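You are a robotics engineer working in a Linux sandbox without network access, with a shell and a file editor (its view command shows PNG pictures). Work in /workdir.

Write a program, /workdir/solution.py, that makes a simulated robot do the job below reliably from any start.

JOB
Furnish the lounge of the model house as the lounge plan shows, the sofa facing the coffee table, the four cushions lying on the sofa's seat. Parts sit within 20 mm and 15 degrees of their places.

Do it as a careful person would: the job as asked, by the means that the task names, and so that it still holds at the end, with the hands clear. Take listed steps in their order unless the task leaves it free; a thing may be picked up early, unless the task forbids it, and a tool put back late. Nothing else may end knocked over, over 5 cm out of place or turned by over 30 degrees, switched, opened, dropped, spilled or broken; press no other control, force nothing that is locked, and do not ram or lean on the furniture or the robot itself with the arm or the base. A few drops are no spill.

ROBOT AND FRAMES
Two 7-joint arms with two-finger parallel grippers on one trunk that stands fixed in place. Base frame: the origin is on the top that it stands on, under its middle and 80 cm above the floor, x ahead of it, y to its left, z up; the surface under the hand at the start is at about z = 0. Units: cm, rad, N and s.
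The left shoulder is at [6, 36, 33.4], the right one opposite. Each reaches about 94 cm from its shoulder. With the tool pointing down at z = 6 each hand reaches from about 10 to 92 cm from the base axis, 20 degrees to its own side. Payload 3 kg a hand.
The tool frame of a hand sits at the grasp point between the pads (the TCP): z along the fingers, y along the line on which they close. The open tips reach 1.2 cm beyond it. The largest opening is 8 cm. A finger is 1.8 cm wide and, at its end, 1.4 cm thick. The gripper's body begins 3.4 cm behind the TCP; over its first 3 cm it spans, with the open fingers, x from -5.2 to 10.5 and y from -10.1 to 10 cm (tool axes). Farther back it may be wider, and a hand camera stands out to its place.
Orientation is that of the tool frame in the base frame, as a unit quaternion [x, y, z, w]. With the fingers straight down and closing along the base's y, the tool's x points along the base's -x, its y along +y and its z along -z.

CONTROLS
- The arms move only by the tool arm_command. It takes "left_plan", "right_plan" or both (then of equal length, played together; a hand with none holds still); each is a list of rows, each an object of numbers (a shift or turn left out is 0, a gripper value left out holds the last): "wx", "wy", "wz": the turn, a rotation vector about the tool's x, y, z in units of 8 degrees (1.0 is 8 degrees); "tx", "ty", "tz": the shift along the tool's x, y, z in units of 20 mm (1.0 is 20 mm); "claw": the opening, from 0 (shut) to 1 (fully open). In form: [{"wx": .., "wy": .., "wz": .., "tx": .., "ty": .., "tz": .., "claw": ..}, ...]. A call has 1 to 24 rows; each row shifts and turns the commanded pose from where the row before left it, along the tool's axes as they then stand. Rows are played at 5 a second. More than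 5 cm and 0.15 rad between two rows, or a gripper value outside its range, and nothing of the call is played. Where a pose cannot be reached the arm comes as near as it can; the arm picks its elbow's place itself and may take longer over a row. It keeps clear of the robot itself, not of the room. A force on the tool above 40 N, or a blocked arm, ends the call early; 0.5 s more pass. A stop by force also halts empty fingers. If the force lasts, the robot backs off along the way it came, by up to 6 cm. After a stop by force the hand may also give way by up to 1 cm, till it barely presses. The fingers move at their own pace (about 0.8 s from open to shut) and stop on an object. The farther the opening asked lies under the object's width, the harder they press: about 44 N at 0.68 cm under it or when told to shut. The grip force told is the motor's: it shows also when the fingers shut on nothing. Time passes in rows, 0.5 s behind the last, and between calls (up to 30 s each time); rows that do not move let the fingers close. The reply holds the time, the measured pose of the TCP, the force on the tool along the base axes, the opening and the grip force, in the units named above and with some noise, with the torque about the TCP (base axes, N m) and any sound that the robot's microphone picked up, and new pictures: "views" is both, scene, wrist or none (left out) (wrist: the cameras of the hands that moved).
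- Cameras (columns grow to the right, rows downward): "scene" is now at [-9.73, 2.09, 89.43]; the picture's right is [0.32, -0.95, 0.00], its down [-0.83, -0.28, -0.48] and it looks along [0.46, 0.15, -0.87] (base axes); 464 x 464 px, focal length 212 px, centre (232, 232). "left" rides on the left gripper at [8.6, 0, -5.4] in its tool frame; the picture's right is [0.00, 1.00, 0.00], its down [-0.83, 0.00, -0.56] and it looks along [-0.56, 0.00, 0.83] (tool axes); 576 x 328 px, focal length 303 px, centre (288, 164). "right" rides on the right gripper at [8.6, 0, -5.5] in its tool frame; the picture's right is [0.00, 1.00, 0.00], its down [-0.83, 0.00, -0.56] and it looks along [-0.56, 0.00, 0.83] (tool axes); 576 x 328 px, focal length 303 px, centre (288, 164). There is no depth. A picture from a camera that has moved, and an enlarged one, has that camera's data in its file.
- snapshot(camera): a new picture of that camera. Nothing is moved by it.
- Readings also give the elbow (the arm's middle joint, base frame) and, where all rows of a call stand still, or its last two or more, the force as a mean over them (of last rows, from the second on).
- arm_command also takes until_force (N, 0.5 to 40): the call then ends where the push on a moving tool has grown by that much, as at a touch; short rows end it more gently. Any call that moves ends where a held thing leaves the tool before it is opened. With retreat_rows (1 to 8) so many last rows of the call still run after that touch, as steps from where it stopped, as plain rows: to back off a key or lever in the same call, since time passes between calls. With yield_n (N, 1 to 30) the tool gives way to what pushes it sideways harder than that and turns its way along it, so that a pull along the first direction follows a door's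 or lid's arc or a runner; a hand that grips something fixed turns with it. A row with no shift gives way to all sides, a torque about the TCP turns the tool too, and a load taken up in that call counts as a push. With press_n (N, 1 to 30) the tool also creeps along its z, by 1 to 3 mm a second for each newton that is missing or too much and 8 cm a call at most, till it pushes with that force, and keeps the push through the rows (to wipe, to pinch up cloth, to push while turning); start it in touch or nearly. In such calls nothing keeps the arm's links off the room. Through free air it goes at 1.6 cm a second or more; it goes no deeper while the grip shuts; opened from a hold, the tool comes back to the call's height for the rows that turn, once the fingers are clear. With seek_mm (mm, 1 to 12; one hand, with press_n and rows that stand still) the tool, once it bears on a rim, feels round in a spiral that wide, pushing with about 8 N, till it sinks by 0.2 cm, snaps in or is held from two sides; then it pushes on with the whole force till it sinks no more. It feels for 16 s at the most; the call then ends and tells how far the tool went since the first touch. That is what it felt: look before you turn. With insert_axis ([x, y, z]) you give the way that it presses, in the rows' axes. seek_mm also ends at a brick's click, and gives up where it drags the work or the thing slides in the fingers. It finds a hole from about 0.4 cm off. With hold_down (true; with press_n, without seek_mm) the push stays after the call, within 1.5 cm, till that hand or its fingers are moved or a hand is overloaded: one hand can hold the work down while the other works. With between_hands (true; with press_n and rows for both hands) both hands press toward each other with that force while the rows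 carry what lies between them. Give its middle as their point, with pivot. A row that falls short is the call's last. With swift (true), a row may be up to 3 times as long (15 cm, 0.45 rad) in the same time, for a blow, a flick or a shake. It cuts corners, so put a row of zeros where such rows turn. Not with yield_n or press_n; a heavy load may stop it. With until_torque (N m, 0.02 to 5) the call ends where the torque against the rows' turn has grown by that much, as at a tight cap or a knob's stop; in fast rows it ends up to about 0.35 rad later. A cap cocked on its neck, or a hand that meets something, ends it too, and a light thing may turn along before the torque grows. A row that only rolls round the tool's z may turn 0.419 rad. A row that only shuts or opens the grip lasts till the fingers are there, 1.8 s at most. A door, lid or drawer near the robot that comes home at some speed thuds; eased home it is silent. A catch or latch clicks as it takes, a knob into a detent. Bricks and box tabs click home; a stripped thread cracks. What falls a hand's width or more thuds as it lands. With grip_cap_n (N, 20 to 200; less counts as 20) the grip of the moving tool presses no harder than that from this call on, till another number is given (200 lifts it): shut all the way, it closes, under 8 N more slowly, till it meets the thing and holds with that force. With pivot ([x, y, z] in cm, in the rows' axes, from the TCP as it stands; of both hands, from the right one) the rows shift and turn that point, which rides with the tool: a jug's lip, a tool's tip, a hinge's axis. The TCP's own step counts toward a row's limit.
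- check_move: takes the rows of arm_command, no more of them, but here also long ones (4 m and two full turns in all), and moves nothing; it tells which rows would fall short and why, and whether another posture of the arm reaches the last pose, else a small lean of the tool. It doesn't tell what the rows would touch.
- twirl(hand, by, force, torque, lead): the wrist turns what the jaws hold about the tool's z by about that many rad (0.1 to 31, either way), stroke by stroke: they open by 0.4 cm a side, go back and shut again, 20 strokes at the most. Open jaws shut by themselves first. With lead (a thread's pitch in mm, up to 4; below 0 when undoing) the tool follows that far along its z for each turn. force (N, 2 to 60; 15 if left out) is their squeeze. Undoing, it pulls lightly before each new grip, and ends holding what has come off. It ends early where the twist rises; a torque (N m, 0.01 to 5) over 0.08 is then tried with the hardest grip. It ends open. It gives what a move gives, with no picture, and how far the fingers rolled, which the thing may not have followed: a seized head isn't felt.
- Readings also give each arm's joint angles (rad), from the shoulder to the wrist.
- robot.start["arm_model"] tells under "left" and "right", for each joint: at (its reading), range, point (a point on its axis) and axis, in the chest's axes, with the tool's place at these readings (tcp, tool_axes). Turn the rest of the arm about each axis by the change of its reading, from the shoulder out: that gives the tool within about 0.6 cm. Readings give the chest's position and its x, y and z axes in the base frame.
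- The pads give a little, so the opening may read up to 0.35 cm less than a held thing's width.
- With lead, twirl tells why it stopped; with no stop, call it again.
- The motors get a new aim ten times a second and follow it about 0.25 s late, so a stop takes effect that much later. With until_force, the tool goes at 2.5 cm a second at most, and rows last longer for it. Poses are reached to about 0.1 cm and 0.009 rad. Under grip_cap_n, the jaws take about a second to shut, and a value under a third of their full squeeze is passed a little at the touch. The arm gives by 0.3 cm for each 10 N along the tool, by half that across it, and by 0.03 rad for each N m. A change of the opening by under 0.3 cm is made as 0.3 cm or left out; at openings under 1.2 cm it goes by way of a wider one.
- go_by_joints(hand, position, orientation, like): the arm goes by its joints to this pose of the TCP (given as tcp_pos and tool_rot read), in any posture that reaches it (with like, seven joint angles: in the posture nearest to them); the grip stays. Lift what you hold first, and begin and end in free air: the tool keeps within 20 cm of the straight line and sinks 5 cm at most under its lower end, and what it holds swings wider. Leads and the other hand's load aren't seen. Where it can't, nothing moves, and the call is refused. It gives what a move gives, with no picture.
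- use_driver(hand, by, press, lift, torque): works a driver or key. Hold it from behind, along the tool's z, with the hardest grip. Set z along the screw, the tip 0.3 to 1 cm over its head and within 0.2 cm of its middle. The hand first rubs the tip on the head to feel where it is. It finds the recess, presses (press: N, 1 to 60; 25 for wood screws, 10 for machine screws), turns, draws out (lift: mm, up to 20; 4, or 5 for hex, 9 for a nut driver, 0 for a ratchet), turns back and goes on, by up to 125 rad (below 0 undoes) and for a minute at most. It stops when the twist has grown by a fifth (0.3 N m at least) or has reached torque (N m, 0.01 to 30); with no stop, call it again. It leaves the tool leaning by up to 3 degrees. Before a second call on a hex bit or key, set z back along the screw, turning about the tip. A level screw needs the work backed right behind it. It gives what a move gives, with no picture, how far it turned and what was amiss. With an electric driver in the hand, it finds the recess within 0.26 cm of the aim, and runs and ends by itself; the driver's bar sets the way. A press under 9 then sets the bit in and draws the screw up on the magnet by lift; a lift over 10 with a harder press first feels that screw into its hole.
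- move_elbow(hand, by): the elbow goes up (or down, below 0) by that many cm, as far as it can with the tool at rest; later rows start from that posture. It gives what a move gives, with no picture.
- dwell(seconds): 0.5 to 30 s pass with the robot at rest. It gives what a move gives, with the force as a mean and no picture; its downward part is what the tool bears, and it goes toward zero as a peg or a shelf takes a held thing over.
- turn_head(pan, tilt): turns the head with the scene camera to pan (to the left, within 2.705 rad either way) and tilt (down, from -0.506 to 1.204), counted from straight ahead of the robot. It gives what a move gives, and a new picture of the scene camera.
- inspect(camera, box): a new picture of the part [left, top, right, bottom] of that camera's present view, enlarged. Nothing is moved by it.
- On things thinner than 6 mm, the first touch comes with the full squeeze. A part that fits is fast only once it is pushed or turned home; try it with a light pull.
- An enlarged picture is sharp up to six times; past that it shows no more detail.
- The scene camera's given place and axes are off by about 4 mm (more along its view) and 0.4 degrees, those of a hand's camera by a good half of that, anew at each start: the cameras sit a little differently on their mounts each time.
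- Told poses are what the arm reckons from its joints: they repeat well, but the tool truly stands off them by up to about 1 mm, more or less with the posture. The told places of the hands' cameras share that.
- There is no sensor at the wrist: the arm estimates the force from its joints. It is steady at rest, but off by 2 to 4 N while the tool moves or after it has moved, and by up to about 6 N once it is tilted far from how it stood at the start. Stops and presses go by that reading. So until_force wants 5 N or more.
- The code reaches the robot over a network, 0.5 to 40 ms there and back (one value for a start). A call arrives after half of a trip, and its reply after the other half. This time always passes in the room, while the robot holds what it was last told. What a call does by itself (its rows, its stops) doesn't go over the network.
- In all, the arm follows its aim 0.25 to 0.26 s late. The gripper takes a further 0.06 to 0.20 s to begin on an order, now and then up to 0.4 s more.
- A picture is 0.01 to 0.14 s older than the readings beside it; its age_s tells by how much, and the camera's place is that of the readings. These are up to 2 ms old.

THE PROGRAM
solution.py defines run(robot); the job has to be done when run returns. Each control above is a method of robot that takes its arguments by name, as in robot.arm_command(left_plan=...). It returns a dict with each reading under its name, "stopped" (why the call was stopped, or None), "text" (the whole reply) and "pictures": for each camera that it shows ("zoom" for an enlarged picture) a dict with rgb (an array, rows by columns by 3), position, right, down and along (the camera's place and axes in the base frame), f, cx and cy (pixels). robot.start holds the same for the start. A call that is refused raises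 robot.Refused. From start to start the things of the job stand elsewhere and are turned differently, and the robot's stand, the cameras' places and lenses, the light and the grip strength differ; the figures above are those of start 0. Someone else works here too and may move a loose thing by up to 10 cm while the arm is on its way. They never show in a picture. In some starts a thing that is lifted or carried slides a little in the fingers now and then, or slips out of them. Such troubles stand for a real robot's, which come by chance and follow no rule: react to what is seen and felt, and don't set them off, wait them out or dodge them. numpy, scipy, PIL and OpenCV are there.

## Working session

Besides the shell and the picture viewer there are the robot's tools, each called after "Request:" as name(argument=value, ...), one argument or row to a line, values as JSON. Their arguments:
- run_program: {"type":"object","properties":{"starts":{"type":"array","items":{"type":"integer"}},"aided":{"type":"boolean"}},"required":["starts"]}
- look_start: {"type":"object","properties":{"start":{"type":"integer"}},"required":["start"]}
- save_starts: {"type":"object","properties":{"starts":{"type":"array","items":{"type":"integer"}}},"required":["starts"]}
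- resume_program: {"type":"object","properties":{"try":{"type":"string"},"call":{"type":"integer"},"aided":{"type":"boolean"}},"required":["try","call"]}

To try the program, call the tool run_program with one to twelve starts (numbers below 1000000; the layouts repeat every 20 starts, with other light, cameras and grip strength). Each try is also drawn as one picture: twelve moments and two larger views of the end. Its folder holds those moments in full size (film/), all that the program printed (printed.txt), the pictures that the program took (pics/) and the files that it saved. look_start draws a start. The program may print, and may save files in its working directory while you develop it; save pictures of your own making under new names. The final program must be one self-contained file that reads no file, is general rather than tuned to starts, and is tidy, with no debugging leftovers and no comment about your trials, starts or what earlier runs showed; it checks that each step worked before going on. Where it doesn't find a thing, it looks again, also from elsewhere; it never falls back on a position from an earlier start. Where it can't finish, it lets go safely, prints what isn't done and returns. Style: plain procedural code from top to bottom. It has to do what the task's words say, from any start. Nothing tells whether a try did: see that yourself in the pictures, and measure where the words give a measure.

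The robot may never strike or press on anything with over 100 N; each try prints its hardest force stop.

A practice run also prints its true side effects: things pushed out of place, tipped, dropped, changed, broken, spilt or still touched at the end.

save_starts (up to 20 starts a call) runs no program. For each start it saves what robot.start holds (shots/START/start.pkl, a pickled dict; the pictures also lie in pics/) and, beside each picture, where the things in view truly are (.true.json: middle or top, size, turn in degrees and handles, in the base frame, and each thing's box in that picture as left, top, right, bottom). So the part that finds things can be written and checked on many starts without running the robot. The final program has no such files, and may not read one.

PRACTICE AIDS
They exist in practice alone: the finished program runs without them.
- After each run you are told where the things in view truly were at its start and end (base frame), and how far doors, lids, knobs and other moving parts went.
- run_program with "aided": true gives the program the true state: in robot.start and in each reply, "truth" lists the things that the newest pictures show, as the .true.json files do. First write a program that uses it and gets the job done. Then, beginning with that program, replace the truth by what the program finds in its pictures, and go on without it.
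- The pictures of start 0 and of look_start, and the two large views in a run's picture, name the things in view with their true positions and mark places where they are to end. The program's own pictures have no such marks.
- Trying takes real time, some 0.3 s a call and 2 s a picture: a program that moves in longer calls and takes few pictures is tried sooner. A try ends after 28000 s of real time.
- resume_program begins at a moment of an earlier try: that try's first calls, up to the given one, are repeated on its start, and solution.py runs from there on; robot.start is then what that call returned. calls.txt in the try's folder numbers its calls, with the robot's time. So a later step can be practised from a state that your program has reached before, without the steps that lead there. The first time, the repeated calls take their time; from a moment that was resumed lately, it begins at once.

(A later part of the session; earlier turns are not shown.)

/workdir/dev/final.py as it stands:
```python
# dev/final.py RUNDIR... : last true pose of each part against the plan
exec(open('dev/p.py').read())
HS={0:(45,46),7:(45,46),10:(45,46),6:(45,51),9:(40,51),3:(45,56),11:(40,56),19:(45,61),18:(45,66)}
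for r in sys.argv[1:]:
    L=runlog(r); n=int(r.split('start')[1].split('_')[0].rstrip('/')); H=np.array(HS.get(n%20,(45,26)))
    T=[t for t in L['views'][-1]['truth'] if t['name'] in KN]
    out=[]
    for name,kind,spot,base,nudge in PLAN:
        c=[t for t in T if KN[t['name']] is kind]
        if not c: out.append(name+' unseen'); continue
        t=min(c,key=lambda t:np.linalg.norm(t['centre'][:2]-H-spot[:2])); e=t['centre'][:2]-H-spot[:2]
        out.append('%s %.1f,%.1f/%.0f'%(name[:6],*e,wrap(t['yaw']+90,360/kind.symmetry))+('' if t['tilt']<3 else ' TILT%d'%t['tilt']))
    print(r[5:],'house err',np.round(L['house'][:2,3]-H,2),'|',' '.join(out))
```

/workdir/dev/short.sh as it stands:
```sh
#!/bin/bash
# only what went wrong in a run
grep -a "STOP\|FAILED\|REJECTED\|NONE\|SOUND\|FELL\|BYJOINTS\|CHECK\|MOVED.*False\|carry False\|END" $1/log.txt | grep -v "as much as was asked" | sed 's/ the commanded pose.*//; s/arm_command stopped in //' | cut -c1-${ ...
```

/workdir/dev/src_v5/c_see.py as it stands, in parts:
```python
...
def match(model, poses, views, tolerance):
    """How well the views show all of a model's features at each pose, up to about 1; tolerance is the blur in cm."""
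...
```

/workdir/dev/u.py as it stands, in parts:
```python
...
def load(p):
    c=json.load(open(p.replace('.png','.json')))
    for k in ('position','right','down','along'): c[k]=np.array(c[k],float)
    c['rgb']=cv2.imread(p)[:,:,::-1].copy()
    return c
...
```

Request:
run_program(
  starts=[114,104,105,108,112,113],
  aided=true,
)

```text
start 114: the program ran to its end; ended at 745 s after 438 calls; force stops 0; side effects: none; picture: runs/031_start114/film.png
truly, at the start (base frame, cm): miniature grey sofa middle [30.0, 28.0, 3.2], turned 0.0 degrees; miniature console table middle [35.4, -14.5, 1.9], turned -74.0 degrees; miniature floor lamp middle [24.5, -26.7, 4.2], turned -151.0 degrees; miniature coffee table middle [36.0, -21.5, 1.1], turned -93.0 degrees; miniature box tree middle [59.7, 16.3, 12.8], turned -90.0 degrees; miniature armchair middle [48.0, -24.5, 1.8], turned -10.0 degrees; floor veneer strip middle [52.0, -32.5, 0.1], turned 0.0 degrees; floor veneer strip middle [52.0, -35.7, 0.1], turned 2.0 degrees; keep box lid middle [65.5, -35.0, 5.9], turned to -0.0 degrees (shut 0.0, open 105.0); soft dusting brush middle [37.5, -39.6, 0.5], turned -1.0 degrees; resin armchair print middle [48.5, -46.1, 2.2], turned 0.0 degrees; miniature armchair middle [47.5, -16.5, 1.8], turned 5.0 degrees; wooden keep box middle [66.0, -35.0, 2.8], turned -90.0 degrees; steel drip tray middle [48.5, -49.6, 0.6], turned -90.0 degrees; miniature log middle [58.9, 17.8, 4.7], turned -90.0 degrees; miniature log middle [58.7, 17.0, 4.4], turned -90.0 degrees
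truly, at the end (base frame, cm): miniature grey sofa middle [44.1, 15.9, 3.2], turned -89.0 degrees; miniature cushion middle [38.0, 17.0, 3.7], turned -180.0 degrees; miniature cushion middle [45.8, 17.2, 3.7], turned 1.0 degrees; miniature cushion middle [41.8, 17.1, 3.7], turned 0.0 degrees; miniature cushion middle [49.6, 17.3, 3.7], turned 0.0 degrees; miniature console table middle [43.8, 9.5, 3.1], turned -89.0 degrees; miniature potted palm middle [47.2, 9.5, 6.0], turned -92.0 degrees; miniature floor lamp middle [54.2, 9.2, 5.4], turned -91.0 degrees; miniature coffee table middle [44.0, 24.1, 2.3], turned -90.0 degrees; curing box door middle [51.0, -69.6, 15.2], turned to 0.0 degrees (shut 0.0, open 115.0); engraver hood middle [38.9, 93.0, 26.3], turned to -0.0 degrees (shut 0.0, open 135.0); grey paint pot lid middle [39.5, -65.0, 5.4], turned -90.0 degrees
truly, parts that move: keep box lid turns from 0 (shut) to 105 (open) degrees: -0 at the start, -0 to -0 on the way, -0 at the end; engraver hood turns from 0 (shut) to 135 (open) degrees: -0 at the start, -0 to -0 on the way, -0 at the end; right work clamp turns from 0 (shut) to 90 (open) degrees: 90 at the start, 90 to 90 on the way, 90 at the end; curing box door turns from 0 (shut) to 115 (open) degrees: 0 at the start, 0 to 0 on the way, 0 at the end; miniature lamp switch slides from 0 (shut) to 4 (open) mm: 0 at the start, 0 to 0 on the way, 0 at the end
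The lounge is furnished as the plan shows.

start 104: the program ran to its end; ended at 776 s after 443 calls; force stops 0; side effects: none; picture: runs/031_start104/film.png
truly, at the start (base frame, cm): miniature grey sofa middle [30.0, 28.0, 3.2], turned 0.0 degrees; miniature console table middle [35.0, -16.2, 1.9], turned -92.0 degrees; miniature floor lamp middle [42.4, -25.6, 4.2], turned 79.0 degrees; miniature coffee table middle [35.1, -21.5, 1.1], turned -90.0 degrees; miniature box tree middle [59.7, 16.3, 12.8], turned -90.0 degrees; model house middle [45.0, 26.0, 20.6], turned -90.0 degrees; miniature log middle [58.9, 17.8, 4.7], turned -90.0 degrees; miniature log middle [58.7, 17.0, 4.4], turned -90.0 degrees; miniature log middle [59.0, 18.5, 4.4], turned -90.0 degrees; miniature log middle [58.7, 18.4, 3.5], turned -90.0 degrees; miniature log middle [59.0, 16.5, 3.4], turned -90.0 degrees; miniature log middle [58.9, 19.0, 3.4], turned -90.0 degrees; keep box lid middle [65.6, -35.0, 5.9], turned to -0.0 degrees (shut 0.0, open 105.0); miniature armchair middle [48.0, -24.5, 1.8], turned -10.0 degrees; floor veneer strip middle [52.0, -32.5, 0.1], turned 0.0 degrees; floor veneer strip middle [52.0, -35.7, 0.1], turned 2.0 degrees
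truly, at the end (base frame, cm): miniature grey sofa middle [44.1, 15.9, 3.2], turned -90.0 degrees; miniature cushion middle [38.4, 17.2, 3.7], turned -180.0 degrees; miniature cushion middle [42.0, 17.3, 3.7], turned -90.0 degrees; miniature cushion middle [46.1, 17.2, 3.7], turned -90.0 degrees; miniature cushion middle [49.9, 17.2, 3.7], turned 0.0 degrees; miniature console table middle [44.1, 9.5, 3.1], turned -89.0 degrees; miniature potted palm middle [47.7, 9.6, 6.0], turned -90.0 degrees; miniature floor lamp middle [54.2, 9.2, 5.4], turned -91.0 degrees; miniature coffee table middle [44.0, 24.2, 2.3], turned -90.0 degrees; curing box door middle [51.0, -69.6, 15.2], turned to 0.0 degrees (shut 0.0, open 115.0); engraver hood middle [38.9, 93.0, 26.3], turned to -0.0 degrees (shut 0.0, open 135.0); grey paint pot lid middle [39.5, -65.0, 5.4], turned -90.0 degrees
truly, parts that move: keep box lid turns from 0 (shut) to 105 (open) degrees: -0 at the start, -0 to -0 on the way, -0 at the end; engraver hood turns from 0 (shut) to 135 (open) degrees: -0 at the start, -0 to -0 on the way, -0 at the end; right work clamp turns from 0 (shut) to 90 (open) degrees: 90 at the start, 90 to 90 on the way, 90 at the end; curing box door turns from 0 (shut) to 115 (open) degrees: 0 at the start, 0 to 0 on the way, 0 at the end; miniature lamp switch slides from 0 (shut) to 4 (open) mm: 0 at the start, 0 to 0 on the way, 0 at the end
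The lounge is furnished as the plan shows.

start 105: the program ran to its end; ended at 798 s after 452 calls; force stops 0; side effects: none; picture: runs/031_start105/film.png
truly, at the start (base frame, cm): miniature grey sofa middle [30.0, 28.0, 3.2], turned 0.0 degrees; miniature console table middle [33.2, -13.3, 1.9], turned -94.0 degrees; miniature floor lamp middle [32.5, -34.2, 4.2], turned -7.0 degrees; miniature coffee table middle [37.7, -20.0, 1.1], turned -72.0 degrees; miniature box tree middle [59.7, 16.3, 12.8], turned -90.0 degrees; model house middle [45.0, 26.0, 20.6], turned -90.0 degrees; miniature armchair middle [48.0, -24.5, 1.8], turned -10.0 degrees; keep box lid middle [65.6, -35.0, 5.9], turned to -0.0 degrees (shut 0.0, open 105.0); floor veneer strip middle [52.0, -32.5, 0.1], turned 0.0 degrees; floor veneer strip middle [52.0, -35.7, 0.1], turned 2.0 degrees; resin armchair print middle [48.5, -46.1, 2.2], turned 0.0 degrees; miniature log middle [58.9, 17.8, 4.7], turned -90.0 degrees; miniature log middle [58.7, 17.0, 4.4], turned -90.0 degrees; soft dusting brush middle [37.5, -39.6, 0.5], turned -1.0 degrees; miniature log middle [59.0, 18.5, 4.4], turned -90.0 degrees; miniature log middle [58.7, 18.4, 3.5], turned -90.0 degrees
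truly, at the end (base frame, cm): miniature grey sofa middle [44.0, 15.9, 3.2], turned -90.0 degrees; miniature cushion middle [49.5, 17.3, 3.7], turned 0.0 degrees; miniature cushion middle [45.7, 17.4, 3.7], turned 0.0 degrees; miniature cushion middle [41.8, 17.4, 3.7], turned 0.0 degrees; miniature cushion middle [38.1, 17.3, 3.7], turned 91.0 degrees; miniature console table middle [43.7, 9.7, 3.1], turned -90.0 degrees; miniature potted palm middle [47.2, 10.0, 6.0], turned -94.0 degrees; miniature floor lamp middle [54.3, 9.1, 5.4], turned -92.0 degrees; miniature coffee table middle [44.0, 24.2, 2.3], turned -90.0 degrees; curing box door middle [51.0, -69.6, 15.2], turned to 0.0 degrees (shut 0.0, open 115.0); engraver hood middle [38.9, 93.0, 26.3], turned to -0.0 degrees (shut 0.0, open 135.0); grey paint pot lid middle [39.5, -65.0, 5.4], turned -90.0 degrees
truly, parts that move: keep box lid turns from 0 (shut) to 105 (open) degrees: -0 at the start, -0 to -0 on the way, -0 at the end; engraver hood turns from 0 (shut) to 135 (open) degrees: -0 at the start, -0 to -0 on the way, -0 at the end; right work clamp turns from 0 (shut) to 90 (open) degrees: 90 at the start, 90 to 90 on the way, 90 at the end; curing box door turns from 0 (shut) to 115 (open) degrees: 0 at the start, 0 to 0 on the way, 0 at the end; miniature lamp switch slides from 0 (shut) to 4 (open) mm: 0 at the start, 0 to 0 on the way, 0 at the end
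The lounge is furnished as the plan shows.

start 108: the program ran to its end; ended at 802 s after 482 calls; force stops 0; side effects: none; picture: runs/031_start108/film.png
truly, at the start (base frame, cm): miniature grey sofa middle [30.0, 28.0, 3.2], turned 0.0 degrees; miniature console table middle [35.2, -15.9, 1.9], turned -86.0 degrees; miniature floor lamp middle [46.5, -30.8, 4.3], turned 83.0 degrees; miniature coffee table middle [35.9, -21.7, 1.1], turned -98.0 degrees; miniature box tree middle [59.7, 16.3, 12.8], turned -90.0 degrees; miniature log middle [58.9, 17.8, 4.7], turned -90.0 degrees; miniature log middle [58.7, 17.0, 4.4], turned -90.0 degrees; miniature log middle [59.0, 18.5, 4.4], turned -90.0 degrees; miniature armchair middle [48.0, -24.5, 1.8], turned -10.0 degrees; model house middle [45.0, 26.0, 20.6], turned -90.0 degrees; miniature log middle [59.0, 16.5, 3.4], turned -90.0 degrees; miniature log middle [58.7, 18.4, 3.5], turned -90.0 degrees; miniature log middle [58.9, 19.0, 3.4], turned -90.0 degrees; miniature armchair middle [47.5, -16.5, 1.8], turned 5.0 degrees; keep box lid middle [65.6, -35.0, 5.9], turned to -0.0 degrees (shut 0.0, open 105.0); floor veneer strip middle [51.4, -30.2, 0.1], turned 0.0 degrees
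truly, at the end (base frame, cm): miniature grey sofa middle [43.9, 15.8, 3.2], turned -90.0 degrees; miniature cushion middle [49.7, 17.2, 3.7], turned 0.0 degrees; miniature cushion middle [41.9, 17.1, 3.7], turned 180.0 degrees; miniature cushion middle [46.0, 17.1, 3.7], turned 0.0 degrees; miniature cushion middle [38.1, 17.1, 3.7], turned 90.0 degrees; miniature console table middle [43.9, 9.3, 3.1], turned -90.0 degrees; miniature potted palm middle [47.3, 9.6, 6.0], turned -94.0 degrees; miniature floor lamp middle [54.1, 9.0, 5.4], turned -91.0 degrees; miniature coffee table middle [43.9, 24.2, 2.3], turned -90.0 degrees; curing box door middle [51.0, -69.6, 15.2], turned to 0.0 degrees (shut 0.0, open 115.0); engraver hood middle [38.9, 93.0, 26.3], turned to -0.0 degrees (shut 0.0, open 135.0); grey paint pot lid middle [39.5, -65.0, 5.4], turned -90.0 degrees; right work clamp middle [46.8, 84.8, 12.0], turned to 90.0 degrees (shut 0.0, open 90.0)
truly, parts that move: keep box lid turns from 0 (shut) to 105 (open) degrees: -0 at the start, -0 to -0 on the way, -0 at the end; engraver hood turns from 0 (shut) to 135 (open) degrees: -0 at the start, -0 to -0 on the way, -0 at the end; right work clamp turns from 0 (shut) to 90 (open) degrees: 90 at the start, 90 to 90 on the way, 90 at the end; curing box door turns from 0 (shut) to 115 (open) degrees: 0 at the start, 0 to 0 on the way, 0 at the end; miniature lamp switch slides from 0 (shut) to 4 (open) mm: 0 at the start, 0 to 0 on the way, 0 at the end
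The lounge is furnished as the plan shows.

start 112: the program ran to its end; ended at 762 s after 430 calls; force stops 0; side effects: none; picture: runs/031_start112/film.png
truly, at the start (base frame, cm): miniature grey sofa middle [30.0, 28.0, 3.2], turned 0.0 degrees; miniature console table middle [34.5, -13.7, 1.9], turned -85.0 degrees; miniature floor lamp middle [41.7, -32.1, 4.2], turned 156.0 degrees; miniature coffee table middle [39.3, -22.0, 1.1], turned -25.0 degrees; miniature box tree middle [59.7, 16.3, 12.8], turned -90.0 degrees; miniature log middle [58.9, 17.8, 4.7], turned -90.0 degrees; model house middle [45.0, 26.0, 20.6], turned -90.0 degrees; miniature log middle [58.7, 17.0, 4.4], turned -90.0 degrees; miniature log middle [59.0, 18.5, 4.4], turned -90.0 degrees; miniature log middle [58.7, 18.4, 3.5], turned -90.0 degrees; miniature armchair middle [48.0, -24.5, 1.8], turned -10.0 degrees; miniature log middle [59.0, 16.5, 3.4], turned -90.0 degrees; miniature log middle [58.9, 19.0, 3.4], turned -90.0 degrees; floor veneer strip middle [52.0, -32.5, 0.1], turned 0.0 degrees; floor veneer strip middle [52.0, -35.7, 0.1], turned 2.0 degrees; soft dusting brush middle [37.5, -39.6, 0.5], turned -1.0 degrees
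truly, at the end (base frame, cm): miniature grey sofa middle [44.1, 15.5, 3.2], turned -90.0 degrees; miniature cushion middle [49.5, 16.8, 3.7], turned -180.0 degrees; miniature cushion middle [42.1, 16.8, 3.7], turned 90.0 degrees; miniature cushion middle [45.8, 16.8, 3.7], turned -90.0 degrees; miniature cushion middle [38.1, 16.8, 3.7], turned -90.0 degrees; miniature console table middle [43.6, 9.2, 3.1], turned -90.0 degrees; miniature potted palm middle [47.2, 9.2, 6.0], turned -92.0 degrees; miniature floor lamp middle [54.0, 9.1, 5.4], turned -90.0 degrees; miniature coffee table middle [43.9, 24.1, 2.3], turned 90.0 degrees; engraver hood middle [38.9, 93.0, 26.3], turned to -0.0 degrees (shut 0.0, open 135.0); curing box door middle [51.0, -69.6, 15.2], turned to 0.0 degrees (shut 0.0, open 115.0); grey paint pot lid middle [39.5, -65.0, 5.4], turned -90.0 degrees; right work clamp middle [46.8, 84.8, 12.0], turned to 90.0 degrees (shut 0.0, open 90.0)
truly, parts that move: keep box lid turns from 0 (shut) to 105 (open) degrees: -0 at the start, -0 to -0 on the way, -0 at the end; engraver hood turns from 0 (shut) to 135 (open) degrees: -0 at the start, -0 to -0 on the way, -0 at the end; right work clamp turns from 0 (shut) to 90 (open) degrees: 90 at the start, 90 to 90 on the way, 90 at the end; curing box door turns from 0 (shut) to 115 (open) degrees: 0 at the start, 0 to 0 on the way, 0 at the end; miniature lamp switch slides from 0 (shut) to 4 (open) mm: 0 at the start, 0 to 0 on the way, 0 at the end
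The lounge is furnished as the plan shows.

start 113: the program ran to its end; ended at 738 s after 443 calls; force stops 0; side effects: none; picture: runs/031_start113/film.png
truly, at the start (base frame, cm): miniature grey sofa middle [30.0, 28.0, 3.2], turned 0.0 degrees; miniature console table middle [37.1, -14.1, 1.9], turned -99.0 degrees; miniature floor lamp middle [27.5, -17.4, 4.2], turned -121.0 degrees; miniature coffee table middle [40.2, -24.2, 1.1], turned -92.0 degrees; miniature box tree middle [59.7, 16.3, 12.8], turned -90.0 degrees; keep box lid middle [65.6, -35.0, 5.9], turned to -0.0 degrees (shut 0.0, open 105.0); model house middle [45.0, 26.0, 20.6], turned -90.0 degrees; miniature log middle [58.7, 17.0, 4.4], turned -90.0 degrees; miniature log middle [58.9, 17.8, 4.7], turned -90.0 degrees; miniature log middle [59.0, 18.5, 4.4], turned -90.0 degrees; miniature log middle [59.0, 16.5, 3.4], turned -90.0 degrees; miniature log middle [58.7, 18.4, 3.5], turned -90.0 degrees; wooden keep box middle [66.0, -35.0, 2.8], turned -90.0 degrees; resin armchair print middle [48.5, -46.1, 2.2], turned 0.0 degrees; floor veneer strip middle [52.0, -35.7, 0.1], turned 2.0 degrees; floor veneer strip middle [51.2, -31.4, 0.1], turned -3.0 degrees
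truly, at the end (base frame, cm): miniature grey sofa middle [44.1, 15.7, 3.2], turned -91.0 degrees; miniature cushion middle [38.2, 17.0, 3.7], turned 179.0 degrees; miniature cushion middle [41.9, 17.0, 3.7], turned 90.0 degrees; miniature cushion middle [45.9, 17.0, 3.7], turned -91.0 degrees; miniature cushion middle [49.8, 17.1, 3.7], turned -90.0 degrees; miniature console table middle [44.0, 9.5, 3.1], turned -90.0 degrees; miniature potted palm middle [47.3, 9.4, 6.0], turned -92.0 degrees; miniature floor lamp middle [54.1, 9.1, 5.4], turned -91.0 degrees; miniature coffee table middle [44.1, 24.2, 2.3], turned -90.0 degrees; engraver hood middle [38.9, 93.0, 26.3], turned to -0.0 degrees (shut 0.0, open 135.0); curing box door middle [51.0, -69.6, 15.2], turned to 0.0 degrees (shut 0.0, open 115.0); grey paint pot lid middle [39.5, -65.0, 5.4], turned -90.0 degrees; right work clamp middle [46.8, 84.8, 12.0], turned to 90.0 degrees (shut 0.0, open 90.0)
truly, parts that move: keep box lid turns from 0 (shut) to 105 (open) degrees: -0 at the start, -0 to -0 on the way, -0 at the end; curing box door turns from 0 (shut) to 115 (open) degrees: 0 at the start, 0 to 0 on the way, 0 at the end; engraver hood turns from 0 (shut) to 135 (open) degrees: -0 at the start, -0 to -0 on the way, -0 at the end; right work clamp turns from 0 (shut) to 90 (open) degrees: 90 at the start, 90 to 90 on the way, 90 at the end; miniature lamp switch slides from 0 (shut) to 4 (open) mm: 0 at the start, 0 to 0 on the way, 0 at the end; engraver emergency stop slides from 0 (shut) to 6 (open) mm: 0 at the start, 0 to 0 on the way, 0 at the end
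The lounge is furnished as the plan shows.
```

```bash
cd /workdir && python3 dev/final.py runs/031* | cut -c1-240; for r in runs/031*; do echo == $r; dev/short.sh $r; done
```

```text
031_start104 house err [0.03 0.06] | lamp -0.0,0.0/-1 sofa 0.1,0.4/0 consol 0.1,-0.9/1 coffee 0.0,-0.0/0 back b 0.1,1.0/0 back g 0.1,1.0/0 front  0.0,1.1/0 front  0.2,1.0/0 palm 0.2,-0.8/0
031_start105 house err [ 0.09 -0.04] | lamp 0.0,-0.1/-2 sofa 0.0,0.4/0 consol -0.3,-0.8/0 coffee 0.0,-0.0/0 back b -0.3,1.1/0 back g -0.3,1.2/0 front  -0.2,1.2/0 front  -0.1,1.1/1 palm -0.3,-0.4/-4
031_start108 house err [-0.09 -0.  ] | lamp -0.1,-0.2/-1 sofa -0.1,0.3/0 consol -0.1,-1.1/0 coffee -0.1,-0.0/0 back b -0.1,1.0/0 back g 0.0,0.9/0 front  -0.1,0.9/0 front  -0.1,0.9/0 palm -0.2,-0.8/-4
031_start112 house err [-0.18 -0.06] | lamp -0.2,-0.1/0 sofa 0.1,0.0/0 consol -0.4,-1.2/0 coffee -0.1,-0.1/0 back b -0.3,0.6/0 back g -0.2,0.6/0 front  0.1,0.6/0 front  -0.1,0.6/0 palm -0.3,-1.2/-2
031_start113 house err [-0.09 -0.08] | lamp -0.1,-0.1/-1 sofa 0.1,0.2/-1 consol 0.0,-0.9/0 coffee 0.1,-0.0/0 back b -0.0,0.9/0 back g -0.1,0.8/-1 front  -0.1,0.8/0 front  0.0,0.8/-1 palm -0.2,-1.0/-2
031_start114 house err [-0.03 -0.05] | lamp -0.0,0.0/-1 sofa 0.1,0.4/1 consol -0.2,-0.9/1 coffee 0.0,-0.1/0 back b -0.2,1.1/0 back g -0.2,1.0/1 front  -0.2,0.9/0 front  -0.2,0.8/0 palm -0.3,-0.9/-2
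== runs/031_start104
[168]   pick FAILED w 7.99
[168] MOVED console False t=407 clock 303
[255]    BYJOINTS left [31.46, 62.07, 46.92] [-2.241, 1.428, 2.386, 2.189, -0.906, 2.098, 0.721]
[321]    CHECK left_plan 4 rows (row 4: the arm would meet the other arm; short by 7.7 cm and 0.0 rad; another posture of the arm reaches the 
[443] END t=827 cpu=113
== runs/031_start105
[104] MOVED lamp False t=315 clock 189
[254]    BYJOINTS left [32.1, 62.29, 46.85] [-1.477, -0.698, 0.494, 2.276, 0.312, 1.51, -0.585]
[303]    BYJOINTS left [31.8, 62.09, 46.87] [-2.272, 1.388, 2.368, 2.189, -0.887, 2.058, 0.693]
[452] END t=859 cpu=116
== runs/031_start108
[164]    STOP row 17 (right hand): the held thing left the tool;
[164]   carry False w 0.93 at [45.2, -0.6, 10.8]
[169] MOVED console False t=396 clock 298
[390]    CHECK left_plan 22 rows (row 8: the arm would meet the robot's body; short by 0.4 cm and 0.0 rad; another posture of the arm reaches t
[444]    BYJOINTS left [32.05, 61.85, 47.21] [0.787, -1.292, -0.782, 2.194, -0.834, 1.979, 0.632]
[482] END t=864 cpu=118
== runs/031_start112
[306]    BYJOINTS left [32.08, 62.09, 47.2] [-2.517, 1.152, 2.353, 2.213, -0.74, 1.841, 0.511]
[310]    CHECK left_plan 4 rows (row 4: the arm would meet the other arm; short by 10.2 cm and 0.0 rad; another posture of the arm reaches the
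[337]   pick FAILED w 8.0
[337] MOVED front blue cushion False t=707 clock 600
[340]    CHECK left_plan 4 rows (row 4: the arm would meet the other arm; short by 10.2 cm and 0.0 rad; another posture of the arm reaches the
[376]    BYJOINTS left [31.9, 62.17, 46.8] [-2.543, 1.138, 2.349, 2.225, -0.728, 1.824, 0.501]
[430] END t=851 cpu=127
== runs/031_start113
[ 12]    BYJOINTS left [31.89, 62.14, 46.74] [0.506, -1.058, -0.778, 2.236, -0.667, 1.759, 0.433]
[112]    BYJOINTS left [31.95, 62.0, 46.92] [-1.45, -0.705, 0.476, 2.285, 0.304, 1.506, -0.574]
[215]    CHECK left_plan 19 rows (row 6: the arm would meet the other arm; short by 2.4 cm and 0.314 rad; another posture of the arm reaches th
[215]  plan back blue cushion direct/via [15.2, 9.0, 11.5] NONE
[391] MOVED back blue cushion False t=739 clock 660
[443] END t=811 cpu=120
== runs/031_start114
[103] MOVED lamp False t=306 clock 181
[298]    BYJOINTS left [32.26, 62.07, 46.65] [-2.194, 1.443, 2.377, 2.173, -0.923, 2.119, 0.738]
[438] END t=828 cpu=114
```

View /workdir/runs/031_start114/film.png

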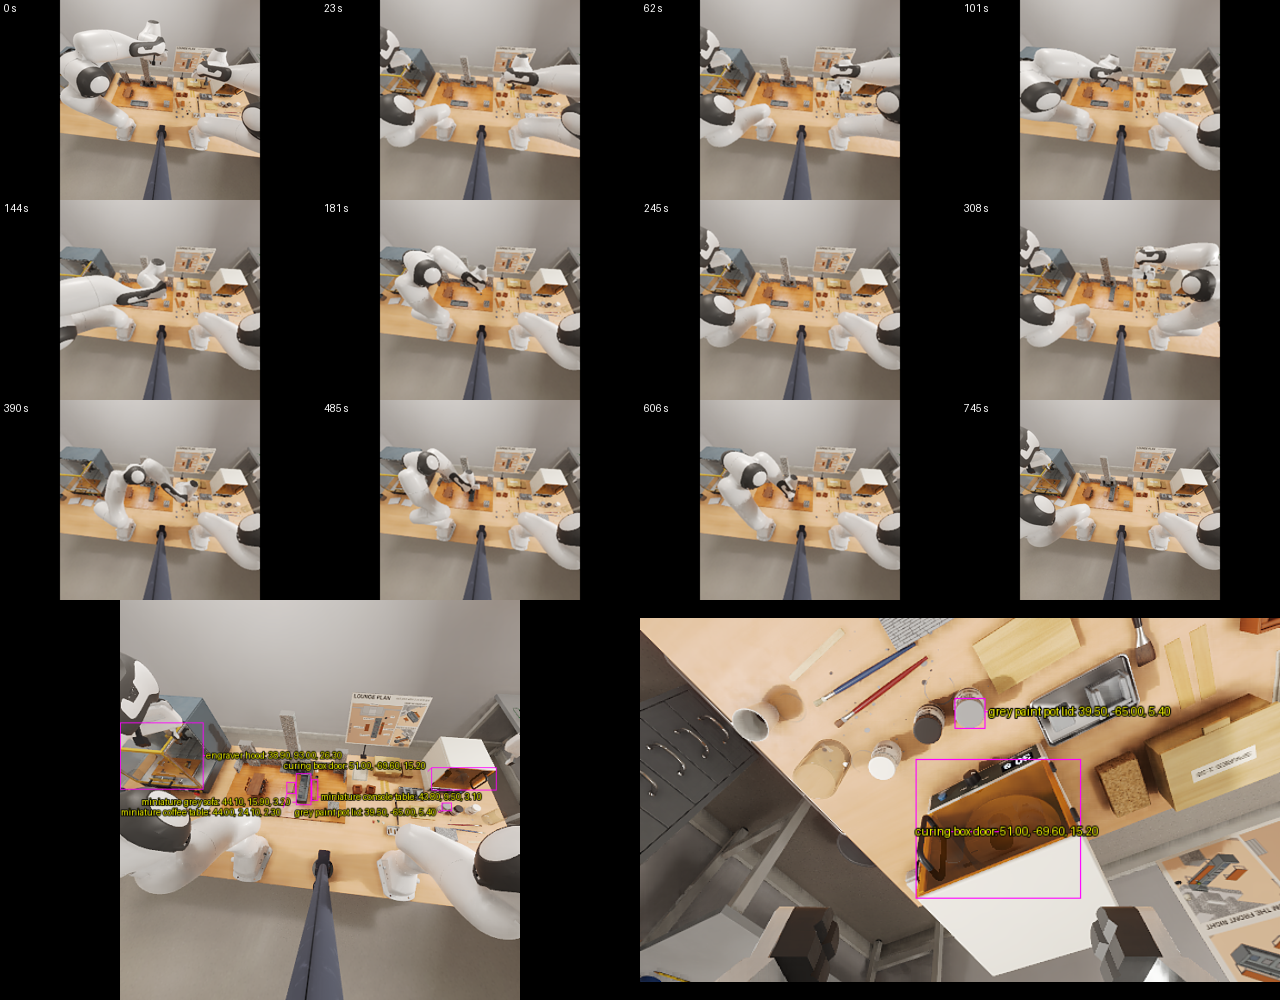

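```bash
cd /workdir && grep -a -B7 -A4 "pick FAILED" runs/031_start104/log.txt runs/031_start112/log.txt | cut -d: -f2- | sed 's#^runs/031_start[0-9]*/log.txt-##' | cut -c1-190; echo; grep -a -B6 -A8 "carry False" runs/031_start108/log.txt | cut -c1-190; echo; grep -a -B8 -A4 "MOVED back blue cushion False" runs/031_start113/log.txt | cut -c1-190
```

```text
[141] MOVED sofa True t=371 clock 258
[151]  scan [35.1, -16.2, 3.7] 1.4 0 views [36, 37, 38, 39]
[151]    search console table 0.99 err 0.05,0.03,-0.05 yaw -0 lean 0/0; 0.42
[155]  plan console direct/via [4.8, 8.4] left pick [37.0, -16.2, 3.6] yaw 178 lean 0 drop [46.1, 9.6, 4.8] yaw -180 lean 0
[160]   glance console #40 0.94 err 0.12,0.10,-0.05 yaw -0 lean 0/0 
 the force on the tool changed by as much as was asked; the commanded pose now lies on the row's line, as far along as the tool got w [3.31, 7.99]
[164]   lower stop 1.33 F [-0.3, 0.7, 1.0]
[168]   pick FAILED w 7.99
[168] MOVED console False t=407 clock 303
[179]  scan [35.1, -16.1, 3.7] 1.4 0 views [41, 42, 43, 44]
[179]    search console table 0.85 err 0.12,0.10,-0.05 yaw 0 lean 0/0; 0.37
[180]  plan console direct/via [5.0, 8.4] left pick [37.3, -12.2, 3.6] yaw 177 lean 0 drop [47.6, 9.6, 4.8] yaw -180 lean 0
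--
 the arm would meet the other arm; short by 10.2 cm and 0.0 rad; another posture of the arm reaches the
[325]  scan [19.0, -28.7, 0.6] 2.0 0 views [66, 67, 68, 69]
[325]    search cushion 0.80 err -0.03,0.11,-0.10 yaw -2 lean 0/11 tint 0.13; 0.64 err 3.77,-4.21,0.55 yaw 3 lean 90/11 tint -0.24; 0.59 err 3.03,-4.18,0.55 yaw 21 lean 90/11 tint -0.04; 0.5
[326]  plan front blue cushion direct/via [9.2, 12.6, 15.6] left pick [19.2, -28.0, 1.4] yaw -107 lean 12 drop [38.5, 17.0, 4.7] yaw 180 lean 12
[329]   glance front blue cushion #70 0.72 err -0.07,-0.16,-0.10 yaw -3 lean 0/11 
 the force on the tool changed by as much as was asked; the commanded pose now lies on the row's line, as far along as the tool got w [2.9, 8.0]
[333]   lower stop 0.32 F [-0.3, -1.9, 0.2]
[337]   pick FAILED w 8.0
[337] MOVED front blue cushion False t=707 clock 600
 the arm would meet the other arm; short by 10.2 cm and 0.0 rad; another posture of the arm reaches the
[351]  scan [19.0, -28.8, 0.6] 2.0 0 views [71, 72, 73, 74]
[351]    search cushion 0.81 err -0.02,0.11,-0.10 yaw -1 lean 0/10 tint 0.13; 0.63 err 3.77,-4.21,0.55 yaw 3 lean 90/10 tint -0.25; 0.55 err 0.19,0.24,0.55 yaw -40 lean 90/10 tint 0.13; 0.53

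[151]    search console table 0.92 err -0.03,-0.01,-0.05 yaw 0 lean 0/0; 0.39
[152]  plan console direct/via [3.0, 6.0] right pick [38.7, -15.7, 3.6] yaw -176 lean 0 drop [47.4, 9.5, 4.8] yaw -180 lean 0
[156]   glance console #40 0.91 err -0.04,0.04,-0.05 yaw -0 lean 0/0 
[161]   lower stop -0.01 F [-0.1, -1.0, 0.1]
[162]   pick ok w 2.34
[164]    STOP arm_command stopped in row 17 (right hand): the held thing left the tool; the commanded pose is now the measured one w [8.0, 0.93]
[164]   carry False w 0.93 at [45.2, -0.6, 10.8]
[169] MOVED console False t=396 clock 298
[180]  scan [41.7, -0.6, 5.0] 1.4 0 views [41, 42, 43, 44]
[180]    search console table 0.71 err -0.08,0.10,-0.05 yaw 1 lean 0/0; 0.47
[181]  plan console direct/via [1.0, 4.0] right pick [43.2, -2.3, 4.8] yaw 4 lean 0 drop [43.9, 9.5, 4.8] yaw 0 lean 0
[184]   glance console #45 0.75 err -0.02,0.09,-0.05 yaw 1 lean 0/0 
[189]   lower stop -0.05 F [2.2, 0.0, 1.6]
[190]   pick ok w 2.32
[192]   carry True w 2.32 at [43.9, 9.5, 7.8]

[370]    search cushion 0.95 err -0.11,0.10,0.00 yaw 1 lean 0/0 tint 0.21; 0.53 err 0.28,-0.11,0.65 yaw -33 lean 90/0 tint 0.22; 0.53 err 0.28,-0.11,0.65 yaw -33 lean 90/0 tint 0.20; 0.52 er
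[371]  plan back blue cushion direct/via [19.8, 9.8, 12.3] left pick [21.7, -12.1, 1.4] yaw -133 lean 12 drop [39.9, -17.1, 1.4] yaw -135 lean 12
[375]   glance back blue cushion #84 0.92 err 0.08,0.08,0.00 yaw 1 lean 0/0 
[379]   lower stop 0.06 F [-2.1, 1.4, 2.0]
[380]   pick ok w 1.94
[382]   carry True w 1.94 at [40.0, -17.1, 3.0]
[385]   lower stop -0.01 F [-0.3, 0.0, 4.3]
[391]   glance back blue cushion #85 0.94 err 0.05,-0.02,-0.00 yaw 0 lean 0/0 
[391] MOVED back blue cushion False t=739 clock 660
[406]  scan [40.2, -17.1, 0.6] 2.0 0 views [86, 87, 88, 89]
[406]    search cushion 0.94 err -0.21,-0.01,0.00 yaw 0 lean 0/0 tint 0.21; 0.54 err -0.71,-0.23,0.65 yaw 32 lean 90/0 tint 0.20; 0.53 err -0.67,-0.69,0.65 yaw 1 lean 90/0 tint 0.17; 0.53 er
[407]  plan back blue cushion direct/via [4.3, 7.3, 12.3] left pick [39.5, -16.7, 1.2] yaw -46 lean 0 drop [49.2, 17.2, 4.5] yaw 0 lean 0
[410]   glance back blue cushion #90 0.91 err -0.05,0.02,0.00 yaw 0 lean 0/0 
```

```bash
cd /workdir && for r in runs/01[2-9]* runs/02[0-5]* runs/03*; do [ -f $r/log.txt ] || continue; n=$(grep -ac "MOVED" $r/log.txt); s=$(grep -a -A3 "left the tool" $r/log.txt | grep -a "MOVED\|carry" | sed 's/^\[ *[0-9]*\] *//; s/ t=.*//' | tr '\n' ';'); echo "${r#runs/} moves=$n $s"; done | awk '{print}' | cut -c1-200
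```

```text
012_start1 moves=18 
015_start0 moves=9 
015_start10 moves=11 
015_start11 moves=33 
015_start12 moves=17 carry False w 0.0 at [47.6, 7.8, 7.8];MOVED back blue cushion False;carry False w 1.05 at [21.6, -20.2, 2.8];MOVED back grey cushion False;carry False w 0.9 at [21.6, -20.1, 2.7];
015_start16 moves=28 
015_start18 moves=12 carry False w 0.0 at [39.7, 8.8, 3.8];MOVED back blue cushion False;carry False w 0.68 at [41.0, 7.8, 2.7];MOVED front grey cushion False;
015_start4 moves=29 
015_start9 moves=12 
016_start2 moves=0 
016_start3 moves=0 
016_start5 moves=0 
017_start12 moves=9 
017_start13 moves=13 MOVED front grey cushion False;
017_start17 moves=29 
017_start4 moves=12 
017_start6 moves=18 
017_start9 moves=32 
021_start0 moves=12 
021_start2 moves=29 
021_start5 moves=16 MOVED front blue cushion False;
021_start8 moves=16 
022_start9 moves=1 
023_start10 moves=14 
023_start17 moves=13 
023_start6 moves=11 
023_start9 moves=12 
025_start101 moves=30 
025_start103 moves=11 
025_start107 moves=12 
025_start111 moves=13 
025_start118 moves=11 
025_start119 moves=12 
030_start100 moves=13 carry False w 3.9 at [43.1, 34.3, 4.6];MOVED sofa False;
030_start102 moves=9 
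030_start114 moves=8 
030_start115 moves=9 
030_start116 moves=11 
030_start121 moves=11 
031_start104 moves=10 
031_start105 moves=10 
031_start108 moves=11 carry False w 0.93 at [45.2, -0.6, 10.8];MOVED console False;
031_start112 moves=10 
031_start113 moves=10 
031_start114 moves=10 
```

```bash
cd /workdir && cat dev/inject.py
```

```text
# ======== practice only: drop parts on the way
_carry=carry; DROP={'lamp','sofa','back grey cushion','front blue cushion','console','palm','coffee table'}
def carry(part,hand,hold,target):
    if part.name not in DROP: return _carry(part,hand,hold,target)
    DROP.remove(part.name); rng=np.random.default_rng(int(abs(tool(hand)[0,3]*100)))
    path=route(hand,tool(hand),target@hold,part,hold); rise(hand,1.2,.5)
    k=max(2,int(len(path)*rng.uniform(.1,.95))); follow(hand,path[:k-1],2.0)
    rows=[r for r,_ in rows_along(tool(hand),path[k-1:k+2],1.0,2.3)][:4]
    for r in rows: r['claw']=min(1,(part.kind.width+.8)/8)
    state.readings=state.robot.arm_command(**{hand+'_plan':rows}); set_jaws(hand,0)
    say('  INJECTED DROP',part.name,'at',r2(tool(hand)[:3,3],1),'w',opening(hand))
    return False
```

```bash
cd /workdir && cat > dev/jumps.py <<'EOF'
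# dev/jumps.py RUNDIR... : things that moved while no hand had picked them
import sys,pickle,re,numpy as np
SH={'miniature grey sofa':'sofa','miniature console table':'console','miniature floor lamp':'lamp','miniature coffee table':'coffee','miniature potted palm':'palm'}
for r in sys.argv[1:]:
    try: L=pickle.load(open(r+'/log.pkl','rb'))
    except Exception: continue
    log=open(r+'/log.txt',errors='ignore').read().split('\n'); ev=[]; cur=None
    for l in log:
        m=re.match(r'\[ *(\d+)\] +(.*)',l)
        if not m: continue
        c,t=int(m.group(1)),m.group(2)
        if t.startswith('plan '): cur=t[5:].split(' direct')[0]
        if t.startswith('pick'): ev.append((c,cur,'ok' in t))
    last={}; out=[]
    for v in L['views']:
        names=[t['name'] for t in v['truth']]
        for t in v['truth']:
            n=t['name']
            if 'size' not in t or not(n in SH or n in('model house','soft dusting brush')): continue
            p=np.array(t['centre'])
            if n in last:
                c0,p0,y0=last[n]; d=np.linalg.norm(p-p0)
                if d>.5 and not any(c0<=c<=v['call'] and SH.get(n,'?') in w and ok for c,w,ok in ev):
                    out.append('%s c%d-%d %s->%s dyaw %.0f tilt %s'%(SH.get(n,n),c0,v['call'],p0.round(1),p.round(1),(t['yaw']-y0+180)%360-180,t['tilt']))
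            last[n]=(v['call'],p,t['yaw'])
    print(r[5:],'; '.join(out[:3]))
EOF
python3 dev/jumps.py runs/015* runs/017* runs/021* runs/023* runs/025* runs/03* | awk 'NF>1' | cut -c1-260; for r in runs/02[35]* runs/03*; do grep -a "glance.*cushion.*REJ" $r/log.txt | head -2 | sed "s#^#${r#runs/} #"; done | cut -c1-140
```

```text
015_start0 lamp c62-71 [54.1 29.3 13. ]->[54.  29.3  5.4] dyaw 0 tilt 0; sofa c97-106 [44.4 35.8  6.3]->[44.4 35.8  3.2] dyaw -1 tilt 0; coffee c132-140 [43.9 44.3  3.7]->[43.8 44.2  2.3] dyaw 0 tilt 0
015_start10 lamp c65-74 [54.  29.3  8.4]->[54.2 29.1  5.4] dyaw -1 tilt 0; sofa c100-109 [44.1 35.7  6.3]->[44.1 35.7  3.2] dyaw 0 tilt 0; coffee c135-143 [44.  44.2  3.6]->[43.9 44.1  2.3] dyaw 0 tilt 0
015_start11 sofa c118-127 [39.2 46.1 23.2]->[39.1 46.   3.2] dyaw 0 tilt 0; coffee c150-159 [39.  54.4  3.7]->[39.  54.3  2.3] dyaw 0 tilt 0; console c181-190 [39.  39.7  6.2]->[39.  39.7  3.1] dyaw 0 tilt 0
015_start12 lamp c64-73 [54.4  9.  12.9]->[54.3  9.2  5.4] dyaw 1 tilt 0; sofa c102-111 [44.3 15.7  6.4]->[44.2 15.6  3.2] dyaw 0 tilt 0; coffee c137-145 [43.8 24.2  3.6]->[44.  24.1  2.3] dyaw -1 tilt 0
015_start16 sofa c119-128 [44.  15.8  6.4]->[44.1 15.8  3.2] dyaw 0 tilt 0; coffee c154-162 [44.1 24.2  3.6]->[44.  24.2  2.3] dyaw 0 tilt 0; console c185-194 [43.9  9.5  6.1]->[43.9  9.6  3.1] dyaw 0 tilt 0
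015_start18 lamp c62-71 [54.3 49.2 13.3]->[54.3 49.2  5.4] dyaw 0 tilt 0; sofa c94-103 [44.1 55.8  6.4]->[44.2 55.8  3.2] dyaw 0 tilt 0; coffee c126-134 [43.9 64.1  3.5]->[44.  64.2  2.3] dyaw 0 tilt 0
015_start4 sofa c175-184 [44.1 15.7  6.3]->[44.1 15.7  3.2] dyaw 0 tilt 0; console c201-210 [ 35.  -16.2   1.9]->[ 35.1 -15.6   1.9] dyaw 0 tilt 0; coffee c210-219 [44.3 24.3  3.8]->[44.  24.3  2.3] dyaw 0 tilt 0
015_start9 lamp c64-72 [41.9 -8.   5.7]->[42.  -8.   4.3] dyaw 2 tilt 0; lamp c100-109 [49.2 34.3 13.6]->[49.1 34.3  5.4] dyaw 1 tilt 0; sofa c132-141 [38.  45.9  5.3]->[38.  46.   3.2] dyaw 0 tilt 0
017_start4 coffee c314-331 [ 35.1 -21.5   1.1]->[ 27.4 -20.1   1.1] dyaw 1 tilt 0
017_start6 palm c370-374 [37.6 -9.3  1.1]->[37.2 -3.6  1.2] dyaw -19 tilt 147; palm c374-378 [37.2 -3.6  1.2]->[36.  -0.6  0.7] dyaw 13 tilt 77
017_start9 console c430-445 [30.8 10.3  1.9]->[22.2 12.   1.9] dyaw -1 tilt 0; model house c532-563 [40.  51.  20.6]->[40.  51.6 20.6] dyaw 0 tilt 0
021_start5 coffee c409-429 [ 37.7 -20.    1.1]->[ 40.  -18.    1.1] dyaw 2 tilt 0
023_start10 palm c455-460 [ 40.9 -12.    1.1]->[41.1 -8.5  1.8] dyaw 57 tilt 138; palm c460-464 [41.1 -8.5  1.8]->[41.2 -5.2  0.6] dyaw -25 tilt 74
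025_start101 console c282-298 [ 35.3 -15.    1.9]->[ 30.8 -18.5   1.9] dyaw 0 tilt 0
025_start111 coffee c173-184 [35.   5.5  1.1]->[35.1  8.6  1.1] dyaw -4 tilt 0
031_start104 console c160-173 [ 35.  -16.2   1.9]->[ 33.7 -12.1   1.9] dyaw -1 tilt 0
```

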